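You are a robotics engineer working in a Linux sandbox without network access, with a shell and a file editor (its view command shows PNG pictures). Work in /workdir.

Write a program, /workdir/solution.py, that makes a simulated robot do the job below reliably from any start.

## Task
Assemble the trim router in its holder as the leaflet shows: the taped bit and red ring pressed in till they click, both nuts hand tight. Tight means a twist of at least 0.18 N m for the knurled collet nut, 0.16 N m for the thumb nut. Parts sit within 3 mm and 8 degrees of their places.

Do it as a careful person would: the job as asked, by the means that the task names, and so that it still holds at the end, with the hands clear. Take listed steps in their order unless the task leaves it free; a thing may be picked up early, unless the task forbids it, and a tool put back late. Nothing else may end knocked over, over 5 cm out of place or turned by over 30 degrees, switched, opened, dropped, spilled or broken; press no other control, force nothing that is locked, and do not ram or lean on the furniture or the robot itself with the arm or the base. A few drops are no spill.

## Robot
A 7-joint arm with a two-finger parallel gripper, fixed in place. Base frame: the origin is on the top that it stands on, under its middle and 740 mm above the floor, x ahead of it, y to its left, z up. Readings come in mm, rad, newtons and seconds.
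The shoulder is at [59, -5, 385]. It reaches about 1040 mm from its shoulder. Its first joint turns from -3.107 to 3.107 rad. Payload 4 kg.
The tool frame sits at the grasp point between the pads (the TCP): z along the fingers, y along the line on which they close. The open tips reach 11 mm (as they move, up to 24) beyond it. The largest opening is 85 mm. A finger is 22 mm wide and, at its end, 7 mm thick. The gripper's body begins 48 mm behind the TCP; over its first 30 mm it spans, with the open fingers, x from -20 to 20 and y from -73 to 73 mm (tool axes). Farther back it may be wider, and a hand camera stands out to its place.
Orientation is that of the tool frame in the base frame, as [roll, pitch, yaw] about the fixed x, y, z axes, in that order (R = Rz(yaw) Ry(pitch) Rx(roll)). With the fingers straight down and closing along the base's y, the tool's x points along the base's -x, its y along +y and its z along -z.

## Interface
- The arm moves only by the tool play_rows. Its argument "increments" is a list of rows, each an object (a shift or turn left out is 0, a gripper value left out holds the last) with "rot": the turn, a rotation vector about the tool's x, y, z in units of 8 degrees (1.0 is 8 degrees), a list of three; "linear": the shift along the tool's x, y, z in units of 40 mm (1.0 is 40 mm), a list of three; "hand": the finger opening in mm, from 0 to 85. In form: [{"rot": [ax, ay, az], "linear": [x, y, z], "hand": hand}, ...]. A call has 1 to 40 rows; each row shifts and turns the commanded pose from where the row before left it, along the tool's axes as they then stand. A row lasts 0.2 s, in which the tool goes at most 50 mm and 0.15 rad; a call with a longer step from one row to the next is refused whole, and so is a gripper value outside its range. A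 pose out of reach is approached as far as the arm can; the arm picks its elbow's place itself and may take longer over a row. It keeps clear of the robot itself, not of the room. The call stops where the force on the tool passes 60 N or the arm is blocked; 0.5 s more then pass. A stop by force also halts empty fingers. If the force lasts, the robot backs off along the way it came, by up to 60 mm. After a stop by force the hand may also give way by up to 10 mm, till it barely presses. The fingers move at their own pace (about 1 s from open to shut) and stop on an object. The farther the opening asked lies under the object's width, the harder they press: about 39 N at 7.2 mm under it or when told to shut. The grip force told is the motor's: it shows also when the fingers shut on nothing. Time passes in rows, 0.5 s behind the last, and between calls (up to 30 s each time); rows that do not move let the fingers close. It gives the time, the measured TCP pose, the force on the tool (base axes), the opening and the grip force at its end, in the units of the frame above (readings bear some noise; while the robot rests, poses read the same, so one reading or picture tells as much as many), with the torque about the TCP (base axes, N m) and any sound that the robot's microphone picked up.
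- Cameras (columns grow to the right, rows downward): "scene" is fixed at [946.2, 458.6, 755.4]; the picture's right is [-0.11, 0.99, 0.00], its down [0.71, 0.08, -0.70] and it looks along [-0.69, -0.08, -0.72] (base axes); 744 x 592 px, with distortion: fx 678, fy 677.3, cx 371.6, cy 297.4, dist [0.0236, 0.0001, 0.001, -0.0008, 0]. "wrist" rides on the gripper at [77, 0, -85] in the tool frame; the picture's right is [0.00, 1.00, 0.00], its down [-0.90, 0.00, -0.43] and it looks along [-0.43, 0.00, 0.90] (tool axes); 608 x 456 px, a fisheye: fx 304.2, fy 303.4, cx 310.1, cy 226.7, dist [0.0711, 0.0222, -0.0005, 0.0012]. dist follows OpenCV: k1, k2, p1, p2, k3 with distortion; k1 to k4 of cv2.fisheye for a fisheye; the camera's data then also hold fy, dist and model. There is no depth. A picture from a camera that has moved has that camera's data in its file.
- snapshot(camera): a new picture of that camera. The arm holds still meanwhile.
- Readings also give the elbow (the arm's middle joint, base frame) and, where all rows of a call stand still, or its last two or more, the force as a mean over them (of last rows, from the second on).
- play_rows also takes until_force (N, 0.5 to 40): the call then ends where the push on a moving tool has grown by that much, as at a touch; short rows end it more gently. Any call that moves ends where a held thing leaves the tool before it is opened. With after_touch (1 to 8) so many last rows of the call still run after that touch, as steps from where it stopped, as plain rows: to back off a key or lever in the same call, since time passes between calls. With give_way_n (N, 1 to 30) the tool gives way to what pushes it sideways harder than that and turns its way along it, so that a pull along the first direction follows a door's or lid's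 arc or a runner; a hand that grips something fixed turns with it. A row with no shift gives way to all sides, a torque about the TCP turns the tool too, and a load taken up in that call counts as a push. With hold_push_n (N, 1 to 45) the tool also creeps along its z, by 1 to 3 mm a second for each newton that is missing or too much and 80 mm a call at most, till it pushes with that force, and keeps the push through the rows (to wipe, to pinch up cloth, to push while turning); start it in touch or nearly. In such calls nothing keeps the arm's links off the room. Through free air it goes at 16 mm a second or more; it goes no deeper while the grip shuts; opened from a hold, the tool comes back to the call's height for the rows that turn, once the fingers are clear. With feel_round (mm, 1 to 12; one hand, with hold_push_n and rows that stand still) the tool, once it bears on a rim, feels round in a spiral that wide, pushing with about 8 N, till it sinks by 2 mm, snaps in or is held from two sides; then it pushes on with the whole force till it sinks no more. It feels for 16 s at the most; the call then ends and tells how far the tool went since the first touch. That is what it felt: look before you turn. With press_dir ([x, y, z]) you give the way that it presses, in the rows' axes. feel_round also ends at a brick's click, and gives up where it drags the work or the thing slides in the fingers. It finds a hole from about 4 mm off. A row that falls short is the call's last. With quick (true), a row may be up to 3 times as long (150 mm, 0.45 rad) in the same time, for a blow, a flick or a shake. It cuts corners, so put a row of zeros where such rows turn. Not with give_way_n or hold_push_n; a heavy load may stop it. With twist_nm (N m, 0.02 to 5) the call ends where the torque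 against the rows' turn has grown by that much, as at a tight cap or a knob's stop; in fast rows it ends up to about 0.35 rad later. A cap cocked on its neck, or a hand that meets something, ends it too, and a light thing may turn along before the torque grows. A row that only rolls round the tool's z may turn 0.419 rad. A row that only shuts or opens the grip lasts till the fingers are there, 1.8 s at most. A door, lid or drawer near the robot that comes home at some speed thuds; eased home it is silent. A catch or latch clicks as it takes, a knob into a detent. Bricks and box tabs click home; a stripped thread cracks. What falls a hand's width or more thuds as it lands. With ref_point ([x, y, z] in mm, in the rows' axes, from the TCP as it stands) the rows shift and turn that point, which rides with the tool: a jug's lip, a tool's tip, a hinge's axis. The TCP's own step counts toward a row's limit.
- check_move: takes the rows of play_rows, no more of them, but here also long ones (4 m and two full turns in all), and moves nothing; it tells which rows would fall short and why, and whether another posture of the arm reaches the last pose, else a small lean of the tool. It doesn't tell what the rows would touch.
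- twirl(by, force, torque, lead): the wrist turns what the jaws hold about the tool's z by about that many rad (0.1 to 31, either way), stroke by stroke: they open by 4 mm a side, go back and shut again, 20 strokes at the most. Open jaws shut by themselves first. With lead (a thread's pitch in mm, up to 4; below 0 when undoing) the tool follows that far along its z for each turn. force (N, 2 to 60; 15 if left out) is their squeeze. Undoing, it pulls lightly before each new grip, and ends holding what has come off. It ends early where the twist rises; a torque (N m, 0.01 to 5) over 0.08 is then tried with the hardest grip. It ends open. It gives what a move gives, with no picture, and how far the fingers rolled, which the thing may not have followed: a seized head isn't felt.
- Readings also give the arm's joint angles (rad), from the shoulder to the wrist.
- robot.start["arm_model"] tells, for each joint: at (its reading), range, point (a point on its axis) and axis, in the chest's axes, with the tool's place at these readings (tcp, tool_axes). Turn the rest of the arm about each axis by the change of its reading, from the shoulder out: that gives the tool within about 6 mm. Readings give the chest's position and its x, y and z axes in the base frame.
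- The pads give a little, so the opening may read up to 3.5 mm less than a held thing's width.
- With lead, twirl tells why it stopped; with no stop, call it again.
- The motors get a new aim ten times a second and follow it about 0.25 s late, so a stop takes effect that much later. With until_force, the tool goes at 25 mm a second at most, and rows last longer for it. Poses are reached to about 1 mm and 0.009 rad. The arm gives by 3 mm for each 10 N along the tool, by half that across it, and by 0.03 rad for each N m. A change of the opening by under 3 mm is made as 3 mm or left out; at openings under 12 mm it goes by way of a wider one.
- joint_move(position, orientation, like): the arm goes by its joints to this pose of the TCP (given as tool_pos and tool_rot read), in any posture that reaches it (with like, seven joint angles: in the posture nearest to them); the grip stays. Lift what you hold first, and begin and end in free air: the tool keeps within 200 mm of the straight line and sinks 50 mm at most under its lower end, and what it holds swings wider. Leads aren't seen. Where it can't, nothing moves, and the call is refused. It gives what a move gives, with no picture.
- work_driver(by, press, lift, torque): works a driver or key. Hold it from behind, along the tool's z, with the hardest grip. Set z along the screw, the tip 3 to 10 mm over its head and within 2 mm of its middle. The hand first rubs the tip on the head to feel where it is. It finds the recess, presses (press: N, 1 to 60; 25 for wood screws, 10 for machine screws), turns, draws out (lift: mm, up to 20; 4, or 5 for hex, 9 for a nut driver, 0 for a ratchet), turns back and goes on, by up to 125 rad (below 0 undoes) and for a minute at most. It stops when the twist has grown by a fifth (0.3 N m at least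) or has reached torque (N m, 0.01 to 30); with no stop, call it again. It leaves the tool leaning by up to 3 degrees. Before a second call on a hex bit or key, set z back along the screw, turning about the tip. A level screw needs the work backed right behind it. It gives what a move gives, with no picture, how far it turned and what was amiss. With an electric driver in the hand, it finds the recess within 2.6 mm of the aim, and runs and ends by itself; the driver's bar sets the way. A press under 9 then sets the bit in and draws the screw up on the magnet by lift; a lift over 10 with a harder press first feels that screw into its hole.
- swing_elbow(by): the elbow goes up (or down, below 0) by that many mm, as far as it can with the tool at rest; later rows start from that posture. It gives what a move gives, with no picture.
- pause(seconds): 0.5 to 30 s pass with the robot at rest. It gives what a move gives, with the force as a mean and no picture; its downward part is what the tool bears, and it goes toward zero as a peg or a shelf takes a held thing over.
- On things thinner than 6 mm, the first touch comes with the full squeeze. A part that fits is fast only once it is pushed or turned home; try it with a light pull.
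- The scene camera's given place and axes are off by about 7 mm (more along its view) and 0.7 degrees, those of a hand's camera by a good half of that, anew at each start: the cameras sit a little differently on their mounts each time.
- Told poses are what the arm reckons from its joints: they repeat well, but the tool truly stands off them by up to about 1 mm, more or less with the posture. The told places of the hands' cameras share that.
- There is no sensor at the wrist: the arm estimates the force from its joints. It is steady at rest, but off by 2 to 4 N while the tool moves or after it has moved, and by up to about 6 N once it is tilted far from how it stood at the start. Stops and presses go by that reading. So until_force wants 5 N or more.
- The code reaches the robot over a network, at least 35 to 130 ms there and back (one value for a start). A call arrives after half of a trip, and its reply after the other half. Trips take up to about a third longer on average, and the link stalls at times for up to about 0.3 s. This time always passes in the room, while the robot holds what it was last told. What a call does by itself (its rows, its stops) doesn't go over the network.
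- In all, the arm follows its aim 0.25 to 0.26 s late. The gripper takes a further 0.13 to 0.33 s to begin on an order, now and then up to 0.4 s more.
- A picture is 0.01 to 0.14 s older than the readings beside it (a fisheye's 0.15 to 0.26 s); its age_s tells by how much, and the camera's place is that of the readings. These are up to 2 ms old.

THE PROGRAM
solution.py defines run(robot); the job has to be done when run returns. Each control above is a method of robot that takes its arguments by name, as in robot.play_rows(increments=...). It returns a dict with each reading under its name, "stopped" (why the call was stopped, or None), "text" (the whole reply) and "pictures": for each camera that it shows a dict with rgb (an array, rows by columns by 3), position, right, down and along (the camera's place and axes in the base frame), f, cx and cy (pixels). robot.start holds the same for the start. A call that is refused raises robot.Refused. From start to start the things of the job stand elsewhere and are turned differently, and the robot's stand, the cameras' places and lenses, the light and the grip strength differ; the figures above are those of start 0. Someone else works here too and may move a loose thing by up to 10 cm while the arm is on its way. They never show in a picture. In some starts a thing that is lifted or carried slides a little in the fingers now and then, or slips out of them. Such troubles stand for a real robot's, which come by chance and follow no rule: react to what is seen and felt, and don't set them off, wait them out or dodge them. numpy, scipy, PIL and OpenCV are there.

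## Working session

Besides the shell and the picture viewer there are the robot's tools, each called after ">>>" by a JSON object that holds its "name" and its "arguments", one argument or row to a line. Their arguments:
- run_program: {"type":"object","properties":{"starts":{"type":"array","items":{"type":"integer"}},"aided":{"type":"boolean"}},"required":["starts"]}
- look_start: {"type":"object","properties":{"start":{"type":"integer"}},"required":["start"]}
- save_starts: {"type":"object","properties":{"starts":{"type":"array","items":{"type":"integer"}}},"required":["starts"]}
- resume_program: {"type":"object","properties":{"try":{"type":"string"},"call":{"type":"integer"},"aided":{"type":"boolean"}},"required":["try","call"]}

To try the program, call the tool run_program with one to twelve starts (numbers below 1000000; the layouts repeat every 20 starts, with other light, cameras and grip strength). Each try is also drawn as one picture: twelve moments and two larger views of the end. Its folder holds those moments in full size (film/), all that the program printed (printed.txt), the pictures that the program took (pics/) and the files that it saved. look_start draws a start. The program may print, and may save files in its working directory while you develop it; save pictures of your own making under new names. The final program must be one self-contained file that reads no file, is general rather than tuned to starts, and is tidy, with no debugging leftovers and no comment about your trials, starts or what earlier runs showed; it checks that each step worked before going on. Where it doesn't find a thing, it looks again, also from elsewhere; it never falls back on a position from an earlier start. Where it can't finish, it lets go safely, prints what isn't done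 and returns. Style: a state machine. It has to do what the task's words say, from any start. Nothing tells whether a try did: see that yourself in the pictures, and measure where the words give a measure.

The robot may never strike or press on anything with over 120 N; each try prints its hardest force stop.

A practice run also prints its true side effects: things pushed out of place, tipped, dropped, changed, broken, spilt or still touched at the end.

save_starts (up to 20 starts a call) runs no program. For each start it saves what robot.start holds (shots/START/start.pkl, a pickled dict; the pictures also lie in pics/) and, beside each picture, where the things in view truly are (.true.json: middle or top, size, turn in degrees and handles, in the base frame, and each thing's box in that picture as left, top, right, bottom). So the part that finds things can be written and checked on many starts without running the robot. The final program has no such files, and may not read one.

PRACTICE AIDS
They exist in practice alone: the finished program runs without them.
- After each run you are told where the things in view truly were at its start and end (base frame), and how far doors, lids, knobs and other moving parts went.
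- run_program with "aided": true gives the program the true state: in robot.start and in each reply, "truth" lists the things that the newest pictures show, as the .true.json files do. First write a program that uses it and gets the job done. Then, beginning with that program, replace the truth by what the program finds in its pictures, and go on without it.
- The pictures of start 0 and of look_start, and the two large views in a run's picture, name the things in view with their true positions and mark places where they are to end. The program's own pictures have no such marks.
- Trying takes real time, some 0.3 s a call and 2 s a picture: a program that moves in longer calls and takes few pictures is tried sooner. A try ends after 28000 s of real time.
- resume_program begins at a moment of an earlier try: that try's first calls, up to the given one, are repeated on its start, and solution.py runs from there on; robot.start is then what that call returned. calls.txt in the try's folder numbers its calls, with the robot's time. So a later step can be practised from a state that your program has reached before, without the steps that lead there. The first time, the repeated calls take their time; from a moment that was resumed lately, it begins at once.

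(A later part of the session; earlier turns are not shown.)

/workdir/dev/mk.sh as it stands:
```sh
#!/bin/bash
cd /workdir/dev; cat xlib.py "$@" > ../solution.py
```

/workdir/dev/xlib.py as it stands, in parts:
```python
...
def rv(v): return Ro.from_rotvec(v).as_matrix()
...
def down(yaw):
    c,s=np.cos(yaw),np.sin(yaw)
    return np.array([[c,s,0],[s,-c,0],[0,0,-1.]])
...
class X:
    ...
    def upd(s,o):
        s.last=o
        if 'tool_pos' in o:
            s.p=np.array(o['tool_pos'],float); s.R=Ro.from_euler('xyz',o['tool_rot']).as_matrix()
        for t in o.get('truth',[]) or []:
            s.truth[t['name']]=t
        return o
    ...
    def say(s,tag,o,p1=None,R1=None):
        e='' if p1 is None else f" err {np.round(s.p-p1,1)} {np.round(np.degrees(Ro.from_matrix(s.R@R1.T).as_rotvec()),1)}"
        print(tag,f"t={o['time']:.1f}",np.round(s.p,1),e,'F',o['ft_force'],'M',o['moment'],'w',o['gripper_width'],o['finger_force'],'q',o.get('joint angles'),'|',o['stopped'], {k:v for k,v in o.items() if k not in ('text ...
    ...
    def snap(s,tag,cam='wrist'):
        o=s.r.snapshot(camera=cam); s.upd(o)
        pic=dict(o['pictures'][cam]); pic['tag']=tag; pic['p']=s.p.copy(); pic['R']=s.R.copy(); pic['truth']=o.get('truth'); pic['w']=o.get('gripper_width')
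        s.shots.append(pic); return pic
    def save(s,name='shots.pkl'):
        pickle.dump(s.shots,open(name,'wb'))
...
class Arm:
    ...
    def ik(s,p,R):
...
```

```bash
cd /workdir/dev; cat >> xlib.py <<'E'

def azim(p): return np.arctan2(p[1],p[0]-60)
def wrap(a): return (a+np.pi)%(2*np.pi)-np.pi
def split(p,R):
    z=R[:,2]; ax=np.cross([0,0,-1.],z); n=np.linalg.norm(ax); lean=ax/n*np.arctan2(n,-z[2]) if n>1e-9 else np.zeros(3)
    D=rv(lean).T@R; yaw=np.arctan2(D[1,0],D[0,0]); az=azim(p-z*309)
    return lean,az+wrap(yaw-az)
def path(x,pts,hand=None,v=45,w=0.14,**kw):
    rows=[]; p0,R0=x.p,x.R
    for p1,R1 in pts:
        p1=np.asarray(p1,float)
        l0,y0=split(p0,R0); l1,y1=split(p1,R1)
        n=max(1,int(np.ceil(max(np.linalg.norm(p1-p0)/v,(np.linalg.norm(l1-l0)+abs(y1-y0))/w))))
        pa,Ra=p0,R0
        for i in range(1,n+1):
            t=i/n; pb=p0+(p1-p0)*t; Rb=rv(l0+(l1-l0)*t)@down(y0+(y1-y0)*t)
            row={'linear':(Ra.T@(pb-pa)/40).tolist(),'rot':(Ro.from_matrix(Ra.T@Rb).as_rotvec()/np.radians(8)).tolist()}
            if hand is not None: row['hand']=float(hand)
            rows.append(row); pa,Ra=pb,Rb
        p0,R0=p1,R1
    for i in range(0,len(rows),40):
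        o=x.upd(x.r.play_rows(increments=rows[i:i+40],**kw))
        if o['stopped']: break
    x.say('path',o,p1,R1); return o
def hand_points():
    P=[]
    for z in (11,-15,-45):
        for y in (-1,1):
            for xx in (-12,12): P.append([xx,y*(52 if z>0 else 73),z])
    for z in (-50,-80):
        for y in (-73,-40,0,40,73):
            for xx in (-22,22): P.append([xx,y,z])
    for z in (-65,-110,-180):
        for y in (-25,25) if z>-150 else (-48,0,48):
            for xx in (-80,-50,50,75,100): P.append([xx,y,z])
    for z in (-100,-150,-200,-300):
        for a in np.arange(8)*np.pi/4: P.append([48*np.cos(a),48*np.sin(a),z])
    return np.array(P,float)
HP=hand_points()
def clear(x,p,R):
    W=HP@R.T+p; best=W[:,2].min()
    for n,t in x.truth.items():
        c=np.array(t['centre']); a=np.radians(t['yaw']); Q=(W-c)@rv([0,0,a]); h=np.array(t['size'])/2
        if n=='leaflet':
            Q[:,1]=Q[:,1]-np.clip(W[:,2],0,265)*0.42
        d=np.linalg.norm(np.maximum(np.abs(Q)-h,0),axis=1).min(); best=min(best,d)
    return best
E
cat > e2.py <<'E'
def run(robot):
    x=X(robot); A=Arm(robot.start); T=x.truth
    print(list(T))
    m=np.array(T['trimmer motor']['centre'])
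    def visit(tag,p,R):
        q,e=A.ik(p,R); c=clear(x,p,R)
        if e>1 or c<12 or abs(q[6])>2.9: print('skip',tag,e,c,q); return False
        h=max(p[2],x.p[2])
        pts=[]
        for h in (h,h+40,h+80,230,290,330):
            l0,y0=split(x.p,x.R); l1,y1=split(p,R)
            a=np.r_[x.p[:2],h]; b=np.r_[p[:2],h]
            if h>=max(p[2],x.p[2]) and all(clear(x,a+(b-a)*t,rv(l0+(l1-l0)*t)@down(y0+(y1-y0)*t))>12 for t in np.linspace(0,1,20)): break
        o=path(x,[(a,x.R),(b,R),(p,R)])
        x.upd(robot.play_rows(increments=[{}]))
        x.snap(tag); return True
    for n in ['trimmer motor','trimmer base','sole plate','insert ring','edge fence','thumb nut','taped groove bit','depth collar','knurled collet nut','shank block','brass collet']:
        t=T[n]; c=np.array(t['centre']); top=t['foot_top_z'][1]
        az=azim(c); k=0
        for psi in (-150,-90,-30,30,90,150):
            R=down(az+np.radians(psi))
            p=np.r_[c[:2],top+28]-R[:,0]*(70 if k%3==0 else 5); k+=1
            visit(f'{n}_{psi}',p,R)
        if n in ('trimmer motor','trimmer base'):
            for psi in (-150,-90,-30,30,90,150):
                R=down(az+np.radians(psi))@rv([0,np.radians(-5),0])
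                p=np.r_[c[:2],top-30]+R[:,0]*(70)*1
                p=np.r_[c[:2],top+25]+R[:,0]*30
                visit(f'{n}_side{psi}',p,R)
    x.save()
E
./mk.sh e2.py
```

```text
(no output)
```

>>> {"name": "run_program", "arguments": {
  "starts": [8],
  "aided": true
}}

```text
start 8: the program ran to its end; ended at 223 s after 149 calls; force stops 0; side effects: none; picture: runs/004_start8/film.png
truly, at the start (base frame, mm): brass collet middle [146.0, -233.0, 12.0], turned -139.0 degrees; depth collar middle [-104.0, -355.0, 7.0], turned 100.0 degrees; trimmer base middle [203.0, -516.0, 59.0], turned 42.0 degrees; sole plate middle [-24.0, -585.0, 19.0], turned -91.0 degrees; edge fence middle [89.0, -661.0, 7.0], turned -141.0 degrees; knurled collet nut middle [26.0, -264.0, 9.0], turned 70.0 degrees; taped groove bit middle [50.0, -480.0, 6.0], turned -84.0 degrees; insert ring middle [-26.0, -675.0, 19.0], turned -91.0 degrees; thumb nut middle [108.0, -548.0, 8.0], turned 123.0 degrees; trimmer motor middle [85.0, -370.0, 84.0], turned -90.0 degrees; ribbed rest middle [-24.0, -615.0, 8.0], turned -91.0 degrees; leaflet middle [294.0, -184.0, 133.0], turned -93.0 degrees; shank block middle [-25.0, -180.0, 9.0], turned -90.0 degrees
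truly, at the end (base frame, mm): brass collet middle [146.0, -233.0, 12.0], turned -139.0 degrees; depth collar middle [-104.0, -355.0, 7.0], turned 100.0 degrees; trimmer base middle [203.0, -516.0, 59.0], turned 42.0 degrees; sole plate middle [-24.0, -585.0, 19.0], turned -91.0 degrees; edge fence middle [89.0, -661.0, 7.0], turned -141.0 degrees; knurled collet nut middle [26.0, -264.0, 9.0], turned 70.0 degrees; taped groove bit middle [50.0, -480.0, 6.0], turned -84.0 degrees; insert ring middle [-26.0, -675.0, 19.0], turned -91.0 degrees; thumb nut middle [108.0, -548.0, 8.0], turned 123.0 degrees; shank block middle [-25.0, -180.0, 9.0], turned -90.0 degrees; trimmer motor middle [85.0, -370.0, 84.0], turned -90.0 degrees; leaflet middle [294.0, -184.0, 133.0], turned -93.0 degrees; ribbed rest middle [-24.0, -615.0, 8.0], turned -91.0 degrees
-0.12, -0.24, 0.11] w 85.1 0.0 q [-2.136, 0.953, -0.576, 2.433, 1.874, 0.487, -0.269] | None {"joints allow a turn about the tool's z of": [2.967, -4.538]}
skip knurled collet nut_150 1.0571372380973796e-06 9.256974629474037 [-1.71398076e+00  8.31803977e-01  2.54093200e-07  2.43872296e+00
 -3.15985998e-04 -1.28994896e-01  2.63348598e+00]
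path t=222.4 [ -18.7 -249.7   45.6]  err [ 0.5  0.1 -0.4] [0.1 0.3 0. ] F [0.3, -0.6, 0.3] M [0.09, 0.09, -0.17] w 85.1 0.0 q [-1.939, 0.845, -0.086, 2.463, -0.407, -0.178, -2.346] | None {"joints allow a turn about the tool's z of": [1.571, -6.283]}
skip shank block_-90 92.96184788851997 17.00000292576625 [-1.99512804e+00  8.94835066e-01 -1.41882713e-05  2.53073000e+00
 -1.01367019e-04 -4.20767043e-01 -1.58747973e+00]
skip shank block_-30 102.56785433146024 17.171829130031078 [-2.00786728e+00  8.98085407e-01 -1.57267695e-05  2.53073000e+00
 -1.01732032e-04 -4.38377520e-01 -5.27544162e-01]
skip shank block_30 221.3218949868123 34.15626023384724 [-2.27101112e+00  9.19798396e-01 -3.55796165e-05  2.53073000e+00
 -8.99372503e-05 -6.42486301e-01  7.82764957e-01]
skip shank block_90 92.61391251022926 17.00000292576625 [-2.04516198e+00  8.94712487e-01 -1.41321574e-05  2.53073000e+00
 -1.06502085e-04 -4.20121089e-01  1.60415161e+00]
skip shank block_150 83.24700824139003 17.171829130031078 [-2.03191976e+00  8.91390668e-01 -1.26431251e-05  2.53073000e+00
 -1.06369664e-04 -4.02847595e-01  2.63810834e+00]
skip brass collet_-150 3.3768748364811808e-06 0.0 [-1.10945862e+00  8.10504483e-01  2.98374778e-06  2.31234998e+00
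  2.25810545e-03  1.86781201e-02 -2.72792564e+00]
skip brass collet_-90 4.808675726652097e-07 9.488530694384337 [-1.20373102e+00  8.30716716e-01  5.03356687e-08  2.51091103e+00
 -1.89123840e-04 -2.00093795e-01 -1.58401213e+00]
skip brass collet_-30 4.830946129175596e-07 1.961886765901241 [-1.21396624e+00  8.34358184e-01  4.80912433e-08  2.52465884e+00
 -1.76803736e-04 -2.17482505e-01 -5.26591816e-01]
skip brass collet_30 112.76409098389261 39.33324359509481 [-1.41041404e+00  8.74987789e-01 -1.72797834e-05  2.53073000e+00
 -1.09465860e-04 -4.30176514e-01  7.16971368e-01]
skip brass collet_90 4.590828323347695e-07 0.30124143260718483 [-1.24387910e+00  8.30592732e-01  4.44123524e-08  2.51041773e+00
 -2.00224040e-04 -1.99477908e-01  1.59773949e+00]
skip brass collet_150 3.753428662130041e-07 3.1356941177184865 [-1.23331855e+00  8.27377059e-01  4.97089152e-08  2.49693303e+00
 -2.15086876e-04 -1.82778057e-01  2.63439152e+00]
```

```bash
cd /workdir/dev; cat > cam.py <<'E'
import numpy as np, cv2, pickle
from PIL import Image, ImageDraw
def axes(pic): return np.column_stack([pic['right'],pic['down'],pic['along']])
def project(pic,P,pos=None,A=None):
    A=axes(pic) if A is None else A; pos=pic['position'] if pos is None else pos
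    Q=(np.asarray(P,float)-pos)@A
    k=pic['dist']
    if pic['model']=='fisheye':
        r=np.hypot(Q[...,0],Q[...,1])+1e-12; t=np.arctan2(r,Q[...,2]); t2=t*t
        s=t*(1+t2*(k[0]+t2*(k[1]+t2*(k[2]+t2*k[3]))))/r
        x,y=Q[...,0]*s,Q[...,1]*s
    else:
        a,b=Q[...,0]/Q[...,2],Q[...,1]/Q[...,2]; r2=a*a+b*b; s=1+r2*(k[0]+r2*(k[1]+r2*k[4]))
        x=a*s+2*k[2]*a*b+k[3]*(r2+2*a*a); y=b*s+k[2]*(r2+2*b*b)+2*k[3]*a*b
    return np.stack([pic['f']*x+pic['cx'],pic['fy']*y+pic['cy']],-1)
def crop(pic,c,half,size=300):
    uv=project(pic,c); d=np.linalg.norm(np.asarray(c)-pic['position']); h=half/d*pic['f']*1.05
    return Image.fromarray(pic['rgb']).transform((size,size),Image.EXTENT,(uv[0]-h,uv[1]-h,uv[0]+h,uv[1]+h),Image.BICUBIC)
def sheet(ims,cols,name,labels=None,gain=1):
    w,h=ims[0].size; rows=(len(ims)+cols-1)//cols
    S=Image.new('RGB',(w*cols,h*rows))
    for i,im in enumerate(ims):
        if gain!=1: im=Image.fromarray((255*(np.asarray(im)/255.)**(1/gain)).astype(np.uint8))
        S.paste(im,((i%cols)*w,(i//cols)*h))
        if labels: ImageDraw.Draw(S).text(((i%cols)*w+3,(i//cols)*h+3),str(labels[i]),fill=(255,255,0))
    S.save('/workdir/pics/'+name)
E
python3 - <<'E'
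from cam import *
S=pickle.load(open('../runs/004_start8/shots.pkl','rb'))
print([s['tag'] for s in S])
T={}
for s in S:
    for t in s['truth']: T[t['name']]=t
pickle.dump(T,open('T8.pkl','wb'))
k=[s for s in S if s['tag'].startswith('trimmer motor')]
sheet([crop(s,np.array([85,-370,130]),60,450) for s in k],4,'tmp.png',[s['tag'] for s in k],1.3)
k=[s for s in S if s['tag'].startswith('trimmer base')]
sheet([crop(s,np.array([203,-516,90]),70,450) for s in k],4,'tmp2.png',[s['tag'] for s in k],1.3)
E
```

```text
['trimmer motor_-150', 'trimmer motor_-90', 'trimmer motor_-30', 'trimmer motor_30', 'trimmer motor_90', 'trimmer motor_150', 'trimmer motor_side-150', 'trimmer motor_side-90', 'trimmer motor_side-30', 'trimmer motor_side30', 'trimmer motor_side90', 'trimmer motor_side150', 'trimmer base_-150', 'trimmer base_-90', 'trimmer base_-30', 'trimmer base_30', 'trimmer base_90', 'trimmer base_150', 'trimmer base_side-150', 'trimmer base_side-90', 'trimmer base_side-30', 'trimmer base_side30', 'trimmer base_side90', 'sole plate_-150', 'sole plate_-90', 'sole plate_-30', 'sole plate_30', 'sole plate_90', 'sole plate_150', 'insert ring_-90', 'insert ring_-30', 'insert ring_30', 'insert ring_90', 'insert ring_150', 'edge fence_-150', 'edge fence_-90', 'edge fence_-30', 'edge fence_90', 'edge fence_150', 'thumb nut_30', 'depth collar_-150', 'depth collar_-90', 'depth collar_-30', 'depth collar_30', 'depth collar_90', 'depth collar_150', 'knurled collet nut_-30', 'knurled collet nut_90', 'shank block_-150']
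```

View /workdir/pics/tmp.png

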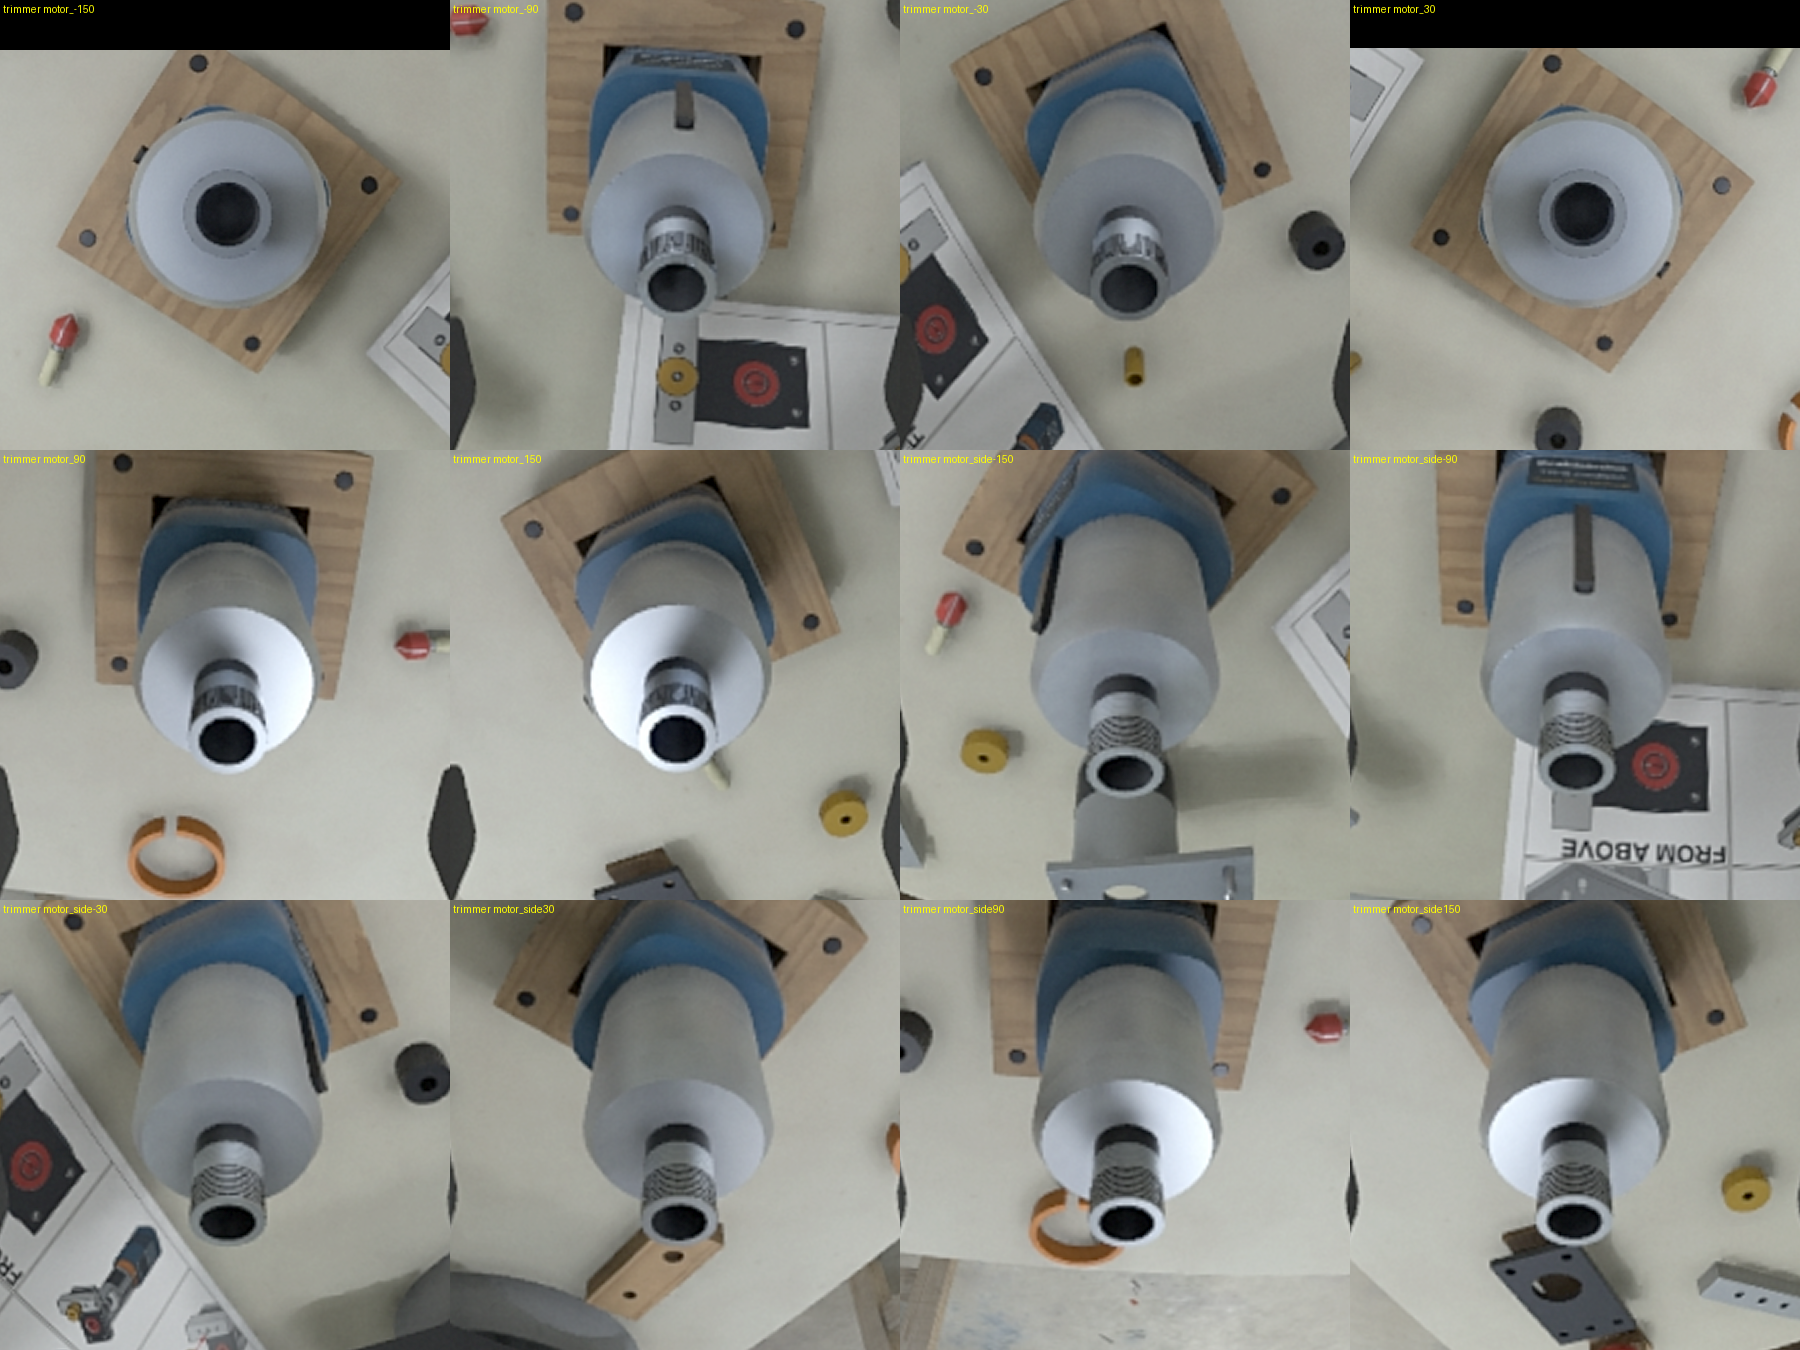

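View /workdir/pics/tmp2.png

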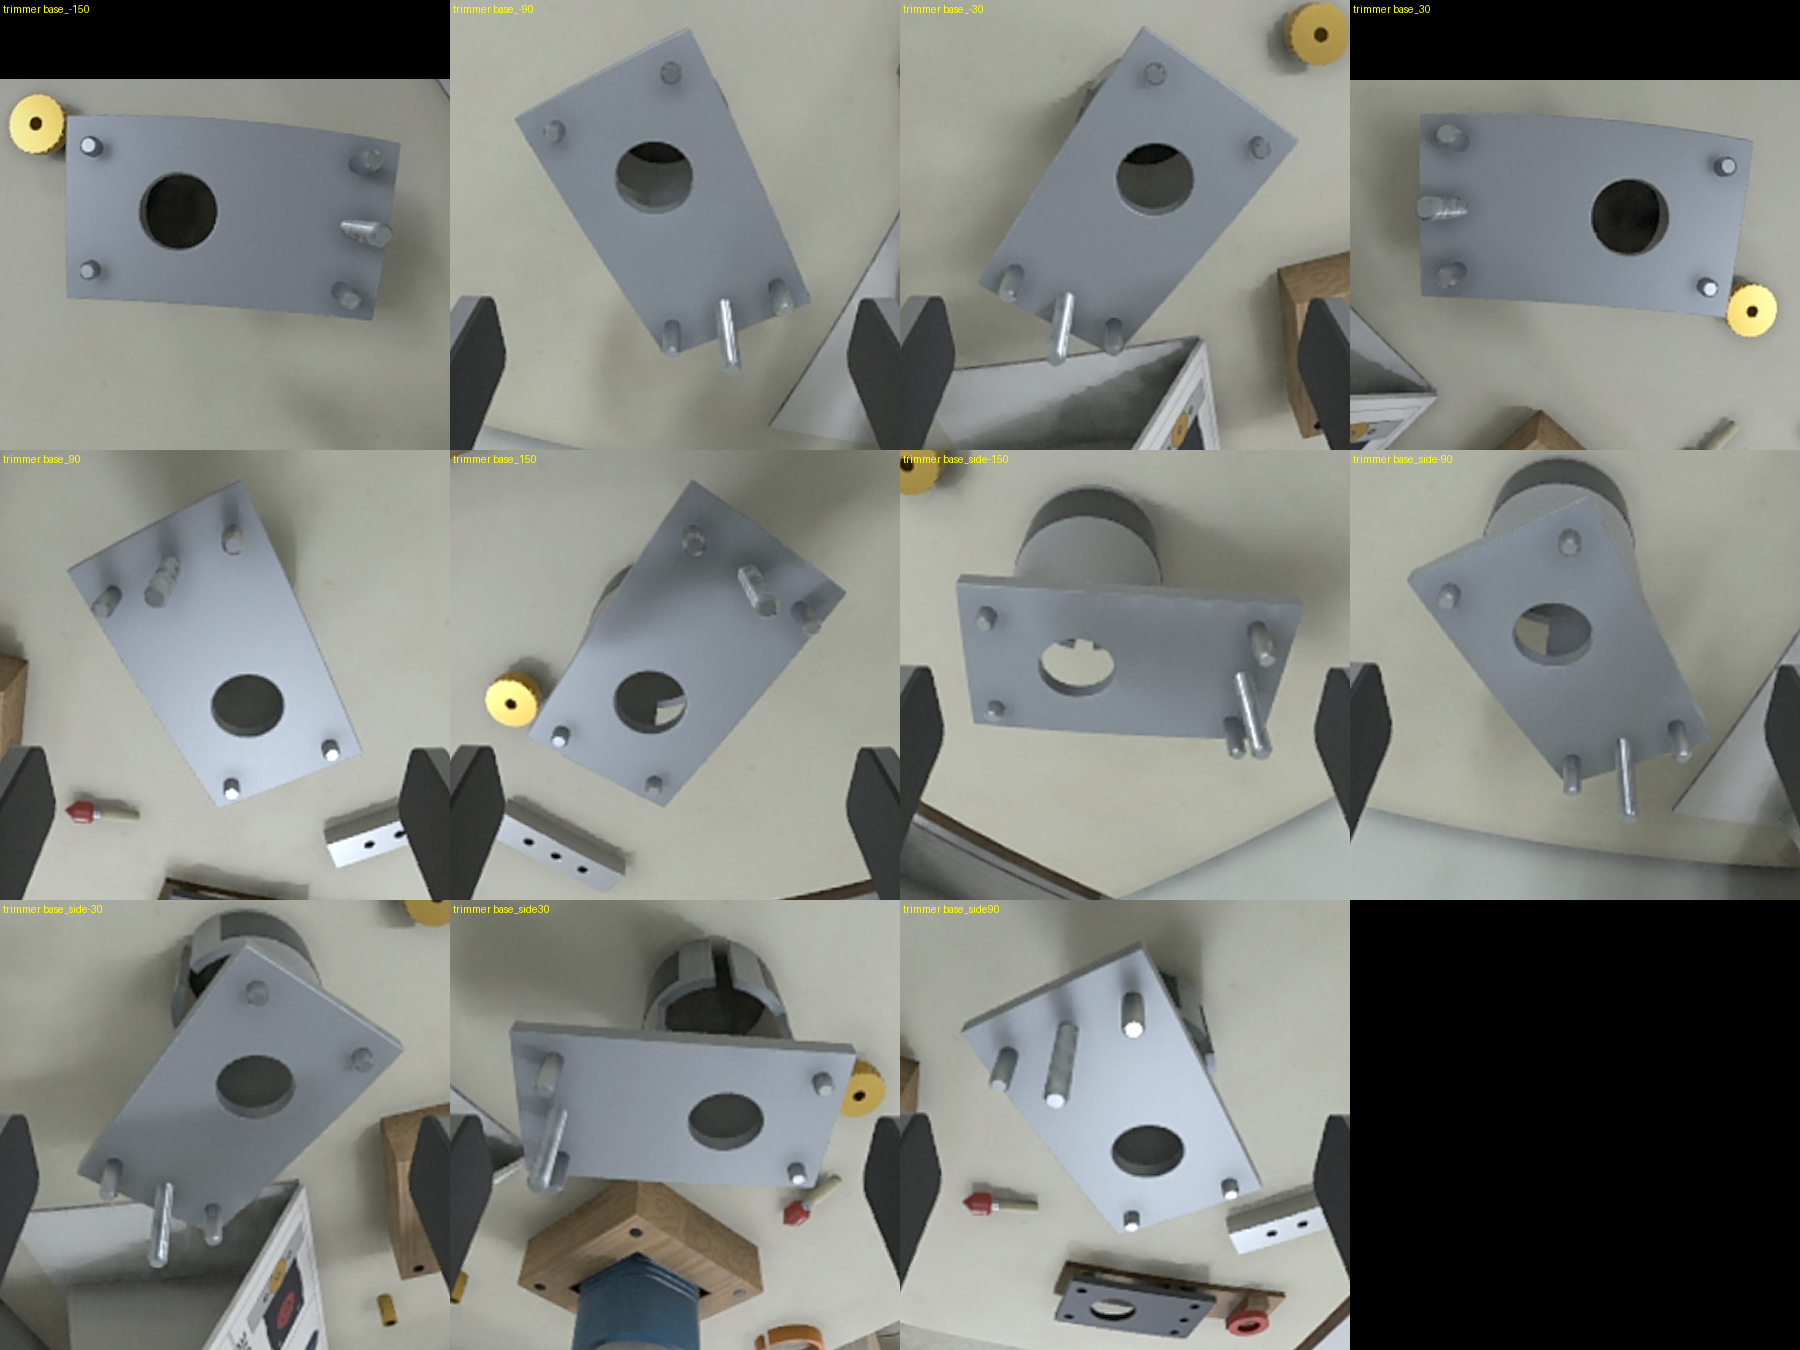

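```bash
cd /workdir/dev; python3 - <<'E'
from cam import *
S=pickle.load(open('../runs/004_start8/shots.pkl','rb')); T=pickle.load(open('T8.pkl','rb'))
ims=[];L=[]
for n,h,idx in [('sole plate',62,[0,1,2,3]),('insert ring',28,[0,1,2,3]),('edge fence',52,[0,1,3,4]),('depth collar',38,[0,1,2,3])]:
    k=[s for s in S if s['tag'].startswith(n)]
    for i in idx: ims.append(crop(k[i],np.array(T[n]['centre']),h,400)); L.append(k[i]['tag'])
sheet(ims,4,'tmp.png',L,1.3)
ims=[];L=[]
for n,h in [('thumb nut',20),('knurled collet nut',20),('taped groove bit',30),('brass collet',20),('shank block',60)]:
    c=np.array(T[n]['centre'])
    k=[s for s in S if (lambda uv:20<uv[0]<590 and 20<uv[1]<260 or 220<uv[0]<400 and 20<uv[1]<400)(project(s,c))]
    k.sort(key=lambda s:np.linalg.norm(s['position']-c))
    for s in k[:5]: ims.append(crop(s,c,h,300)); L.append(s['tag'])
sheet(ims,5,'tmp2.png',L,1.3)
E
```

```text
(no output)
```

View /workdir/pics/tmp.png

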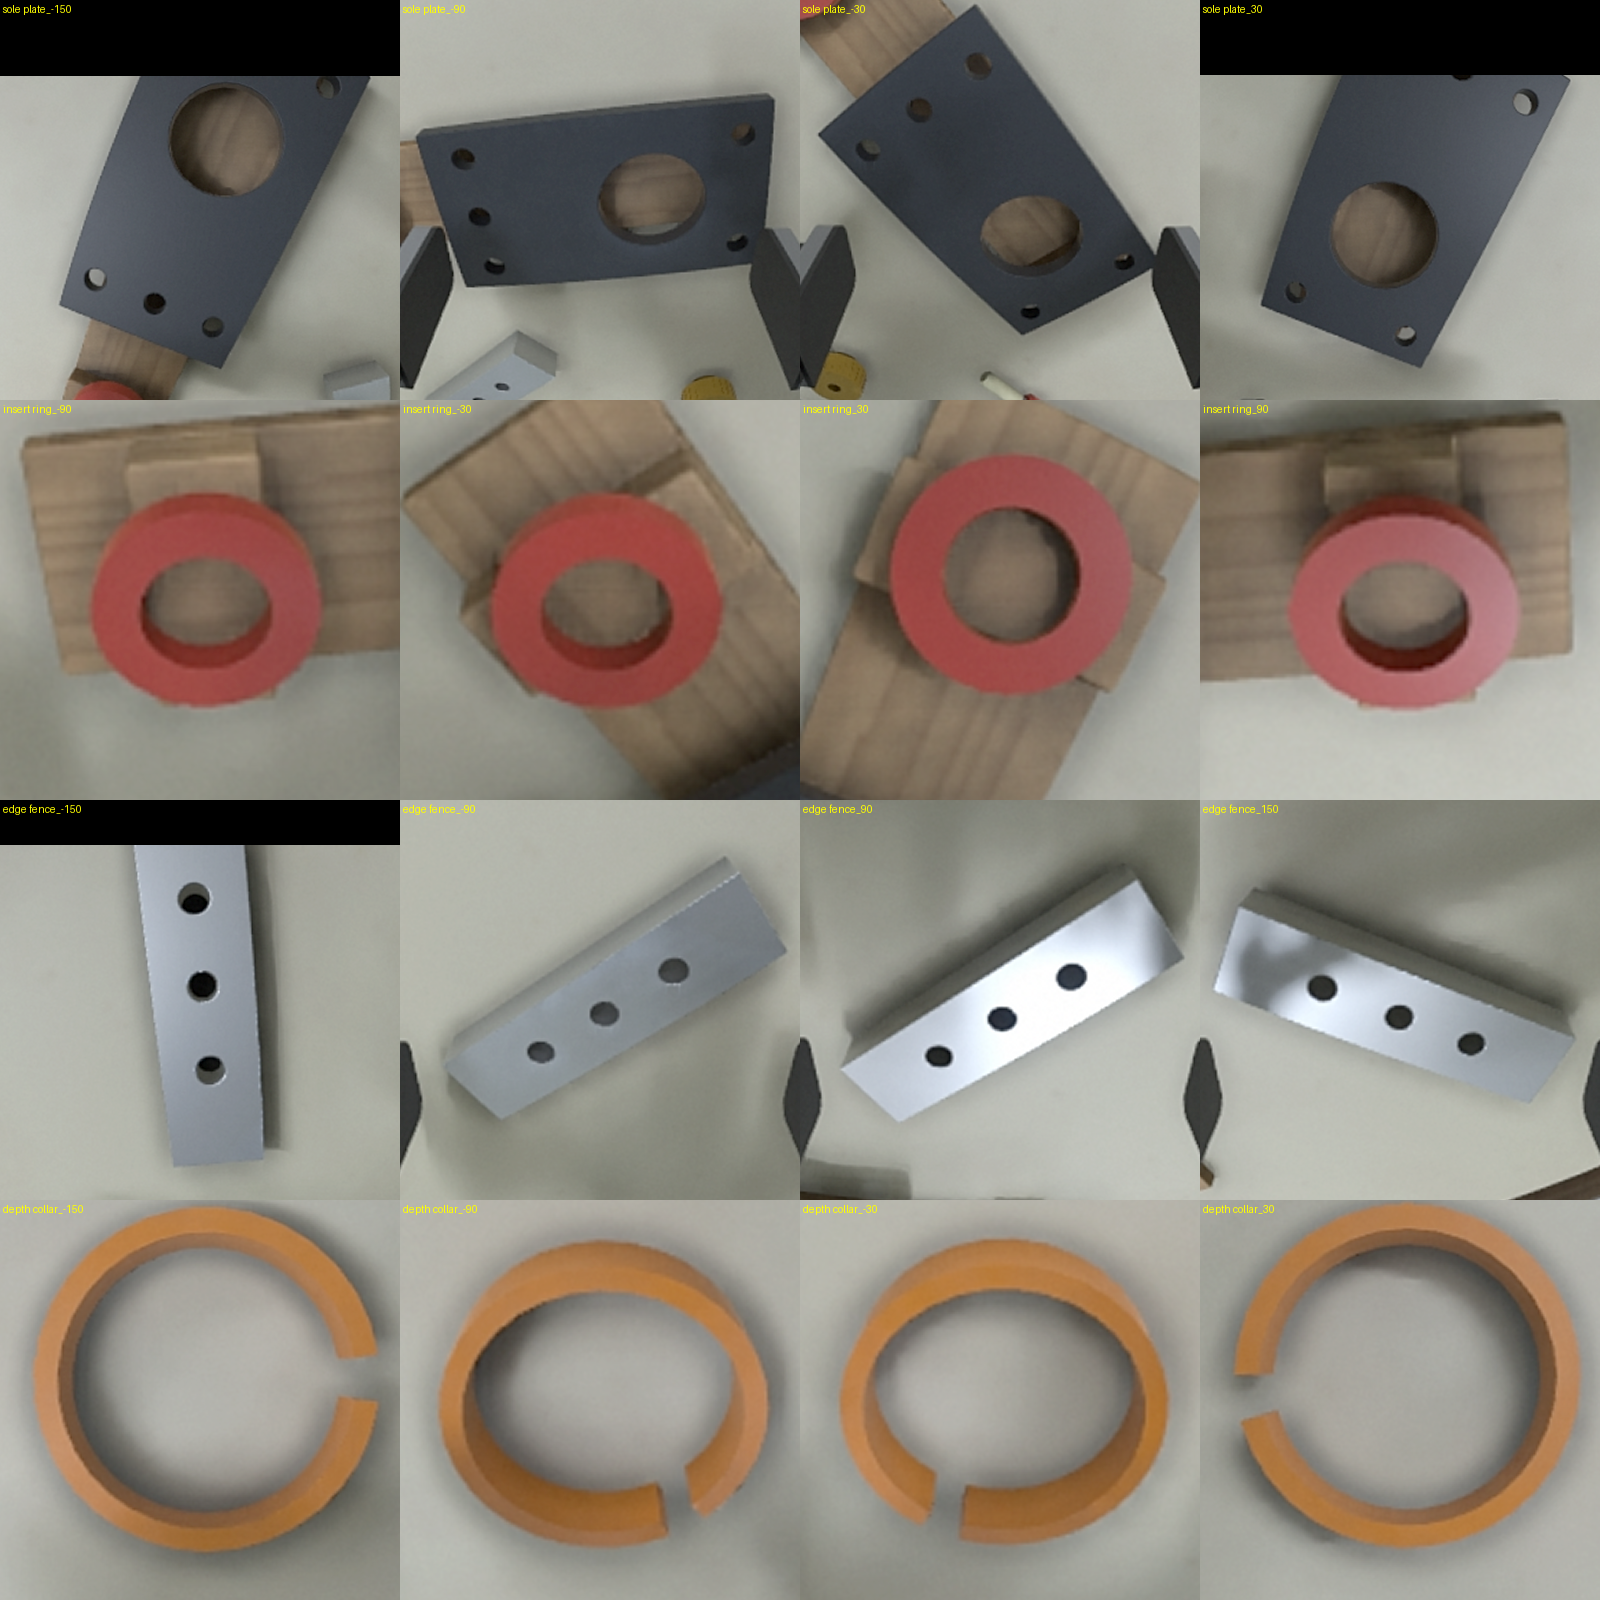

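View /workdir/pics/tmp2.png

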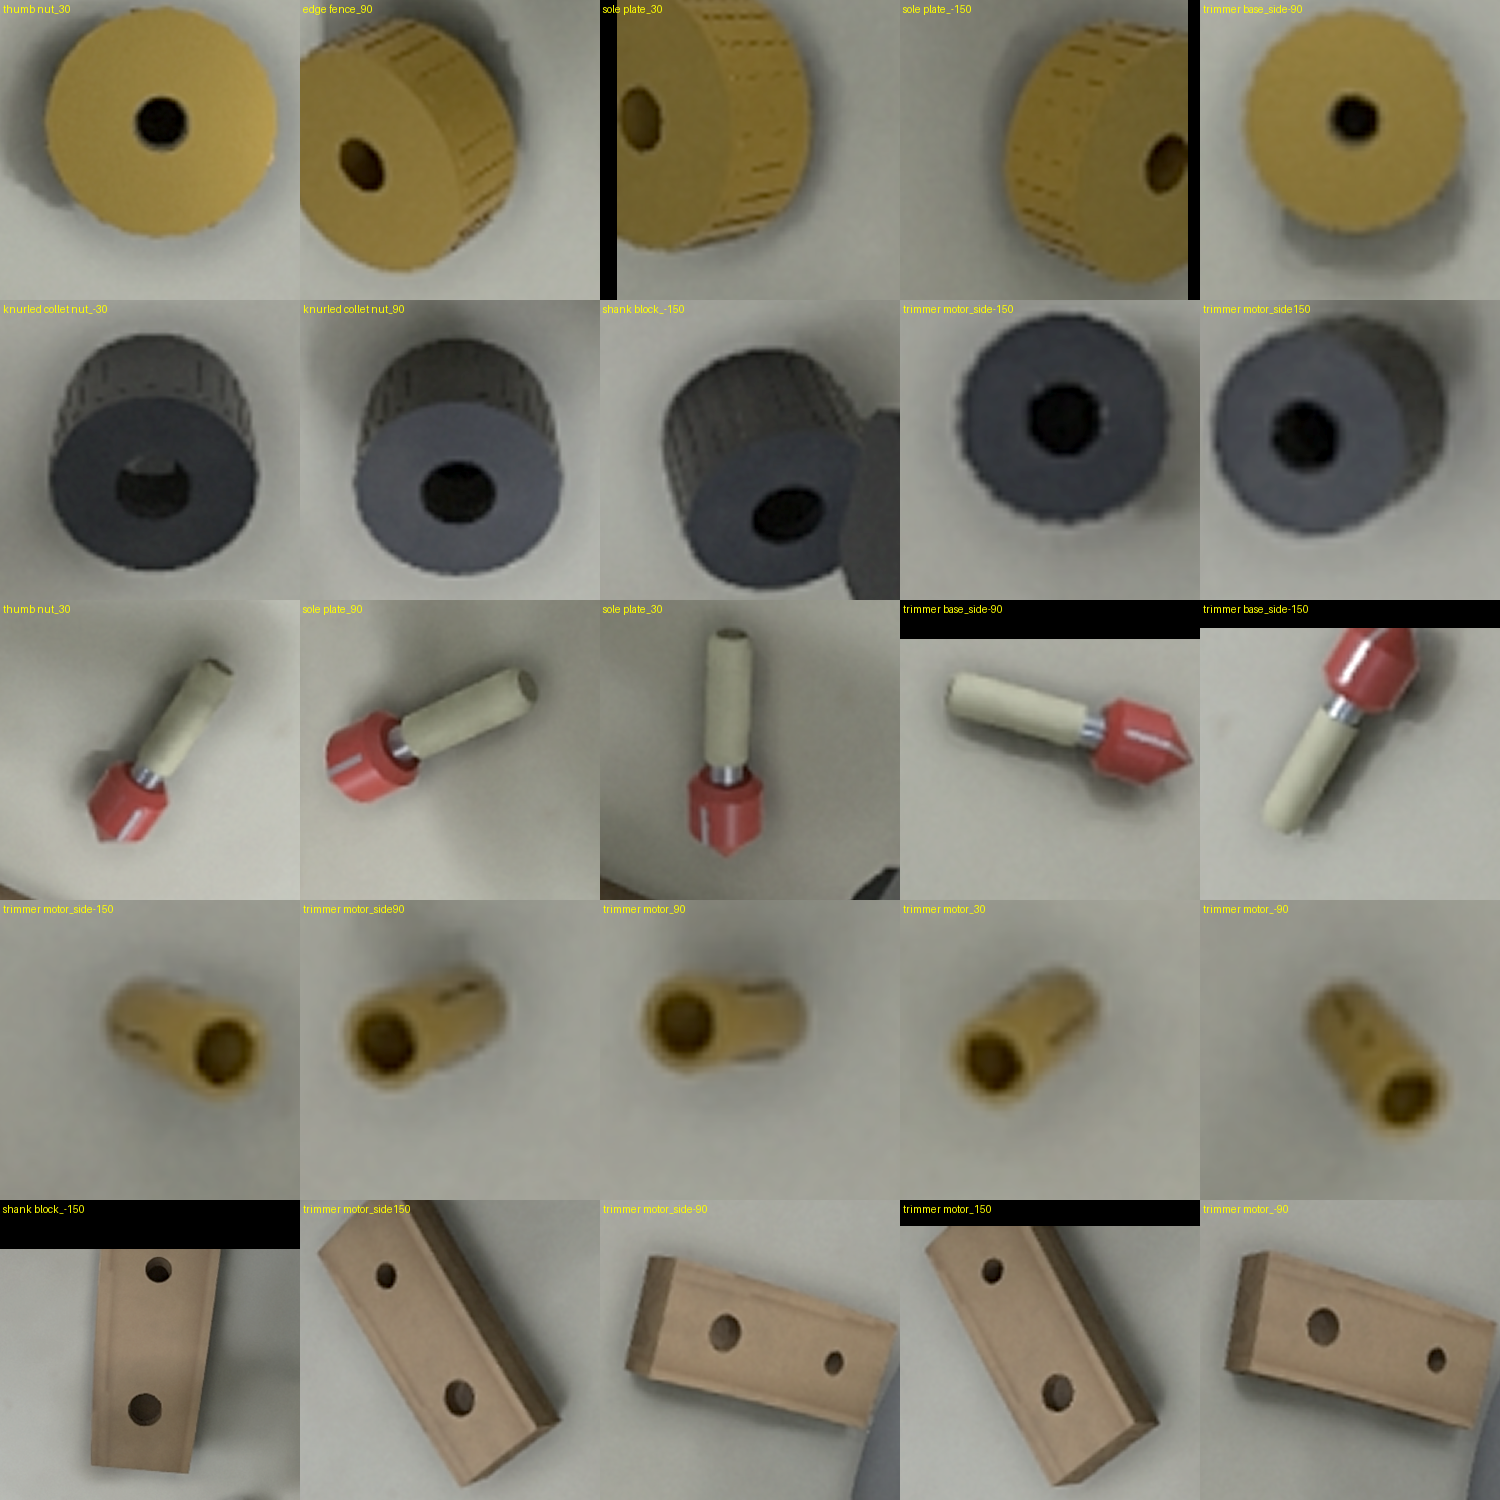

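```bash
cd /workdir/dev; cat > meas.py <<'E'
from cam import *
from scipy.optimize import least_squares
from scipy.ndimage import map_coordinates
from scipy.spatial.transform import Rotation as Ro
def rv(v): return Ro.from_rotvec(v).as_matrix()
def circ(x,y,z,r,n=32,a0=0,a1=2*np.pi):
    a=a0+(a1-a0)*(np.arange(n)+.5)/n
    return np.c_[x+r*np.cos(a),y+r*np.sin(a),np.full(n,z)],np.c_[-np.sin(a),np.cos(a),np.zeros(n)]
def line(a,b,n=10,m=0.08):
    a,b=np.array(a,float),np.array(b,float); t=np.linspace(m,1-m,n)[:,None]
    return a+(b-a)*t,np.tile((b-a)/np.linalg.norm(b-a),(n,1))
def rect(x0,x1,y0,y1,z,n=12):
    c=[(x0,y0,z),(x1,y0,z),(x1,y1,z),(x0,y1,z)]
    return [line(c[i],c[(i+1)%4],n) for i in range(4)]
def sil(x,y,z0,z1,r,eye,n=6):
    d=eye[:2]-[x,y]; D=np.linalg.norm(d); a=np.arctan2(d[1],d[0]); b=np.arccos(min(1,r/D))
    return [line((x+r*np.cos(a+s*b),y+r*np.sin(a+s*b),z0),(x+r*np.cos(a+s*b),y+r*np.sin(a+s*b),z1),n) for s in (-1,1)]
def near(x,y,z,r,eye,n=12,w=1.1,far=False):
    d=eye[:2]-[x,y]; a=np.arctan2(d[1],d[0])+(np.pi if far else 0)
    return circ(x,y,z,r,n,a-w,a+w)
def cam(pic,v):
    A=axes(pic); return pic['position']+A@np.array([v['tx'],v['ty'],v['tz']]),A@rv(np.radians([v['rx'],v['ry'],v['rz']]))
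def pts(model,pic,v):
    pos,A=cam(pic,v); R=rv([0,0,np.radians(v['yaw'])]); o=np.array([v['x'],v['y'],v.get('z',0)])
    E=model(v,R.T@(pos-o)); P=np.vstack([e[0] for e in E])@R.T+o; T=np.vstack([e[1] for e in E])@R.T
    q=dict(pic); q['f']=pic['f']*v.get('fs',1); q['fy']=pic['fy']*v.get('fs',1)
    u=project(q,P,pos,A); t=project(q,P+T*.1,pos,A)-u; t/=np.linalg.norm(t,axis=1)[:,None]+1e-9
    return u,np.c_[-t[:,1],t[:,0]],np.concatenate([np.full(len(e[0]),i) for i,e in enumerate(E)])
def edges(pic,u,n,rad):
    if 'g' not in pic: pic['g']=cv2.GaussianBlur(pic['rgb'].astype(np.float32),(0,0),0.6)
    s=np.arange(-rad-.5,rad+.51,.25); t=np.c_[n[:,1],-n[:,0]]
    pr=0
    for k in (-1,0,1):
        G=(u[:,None]+n[:,None]*s[None,:,None]+t[:,None]*k).astype(np.float32)
        pr=pr+np.stack([map_coordinates(pic['g'][...,c],[G[...,1],G[...,0]],order=1,mode='nearest') for c in range(3)],-1)/3
    g=np.linalg.norm(pr[:,4:]-pr[:,:-4],axis=2); s=s[2:-2]
    g=cv2.GaussianBlur(g,(5,1),1)
    pk=np.zeros_like(g); pk[:,1:-1]=g[:,1:-1]*((g[:,1:-1]>=g[:,2:])&(g[:,1:-1]>=g[:,:-2]))
    i=np.argmax(pk*np.exp(-.5*(s/rad)**2),1).clip(1,len(s)-2); r=np.arange(len(u))
    a,b,c=g[r,i-1],g[r,i],g[r,i+1]; d=s[i]+.25*np.clip((a-c)/(2*(a-2*b+c)-1e-9),-1,1)
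    H,W=pic['rgb'].shape[:2]
    ok=(pk[r,i]>4)&(u[:,0]>4)&(u[:,0]<W-5)&(u[:,1]>4)&(u[:,1]<H-5)&~((u[:,1]>268)&((u[:,0]<215)|(u[:,0]>400)))&(u[:,1]<405)
    return u+n*d[:,None],ok*np.minimum(1,b/15)
def fit(model,pics,v,free,rads=(6,4,3,2,2),say=True):
    v=dict(v)
    for rad in rads:
        M=[]
        for p in pics:
            u,n,_=pts(model,p,v); e,w=edges(p,u,n,rad); M.append((e,n,w))
        def res(x):
            w_=dict(v); w_.update(zip(free,x))
            return np.concatenate([((pts(model,p,w_)[0]-e)*n).sum(1)*w for p,(e,n,w) in zip(pics,M)])
        r=least_squares(res,[v[k] for k in free],loss='cauchy',f_scale=rad/6,max_nfev=12,diff_step=None)
        v.update(zip(free,r.x))
    if say: print({k:round(float(v[k]),2) for k in free},'med',round(float(np.median(np.abs(r.fun[r.fun!=0]))),3))
    return v
def draw(model,pics,v,c,half,name='tmp.png',cols=4,size=450):
    ims=[]
    for p in pics:
        pos,A=cam(p,v); uv=project(p,c,pos,A); h=half/np.linalg.norm(np.asarray(c)-pos)*p['f']*1.05
        im=Image.fromarray(p['rgb']).transform((size,size),Image.EXTENT,(uv[0]-h+.5,uv[1]-h+.5,uv[0]+h+.5,uv[1]+h+.5),Image.BICUBIC)
        d=ImageDraw.Draw(im)
        for u in (pts(model,p,v)[0]-uv+h)*size/(2*h): d.rectangle([u[0]-.6,u[1]-.6,u[0]+.6,u[1]+.6],fill=(0,255,0))
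        ims.append(im)
    sheet(ims,cols,name)
E
cat > m1.py <<'E'
from meas import *
S=pickle.load(open('../runs/004_start8/shots.pkl','rb'))
k=[s for s in S if s['tag'].startswith('trimmer motor')]
# bore centres by dark blob
U=[]
for s in k:
    u=project(s,np.array([85,-370,162.])); g=s['rgb'].astype(float).mean(2)
    m=cv2.morphologyEx((g<45).astype(np.uint8),cv2.MORPH_OPEN,np.ones((7,7),np.uint8))
    n,l,st,c=cv2.connectedComponentsWithStats(m); i=1+np.argmin(np.linalg.norm(c[1:]-u,axis=1)); U.append(c[i])
v=dict(tx=0,ty=0,tz=0,rx=0,ry=0,rz=0,x=85,y=-370,yaw=-90)
def res(x):
    w=dict(v); w.update(zip(['tx','ty','tz','x','y'],x))
    return np.concatenate([project(s,np.array([w['x'],w['y'],162.]),*cam(s,w))-u for s,u in zip(k,U)])
r=least_squares(res,[0,0,0,85,-370]); print(r.x,r.fun.round(1)); v.update(zip(['tx','ty','tz','x','y'],r.x))
v.update(zt=162,rb=6,ro=8.2,zc=136,rc=22,hs=43,hz=32,sr=3.7,hw=55,R=24)
def model(v,eye):
    E=[circ(0,0,v['zt'],v['rb']),near(0,0,v['zt'],v['ro'],eye,far=True,w=1.5)]
    for a in (-1,1):
        for b in (-1,1): E.append(circ(a*v['hs'],b*v['hs'],v['hz'],v['sr'],12))
    E+=rect(-v['hw'],v['hw'],-v['hw'],v['hw'],v['hz'])
    E+=[near(0,0,v['zc'],v['rc'],eye,w=1.5)]+sil(0,0,95,128,v['R'],eye)
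    return E
draw(model,k,v,np.array([85,-370,120]),70)
pickle.dump(v,open('v.pkl','wb'))
E
python3 m1.py
```

```text
[  -0.51410007    0.52108212    8.4214684    84.62216961 -370.14936747] [-1.2 -0.5 -0.2 -0.2 -0.2  0.3 -2.   0.3  0.9 -0.1 -0.6  0.6  1.  -0.7
  0.7  0.   0.6 -0.4  0.5 -0.   0.8 -0.   1.   0.5]
```

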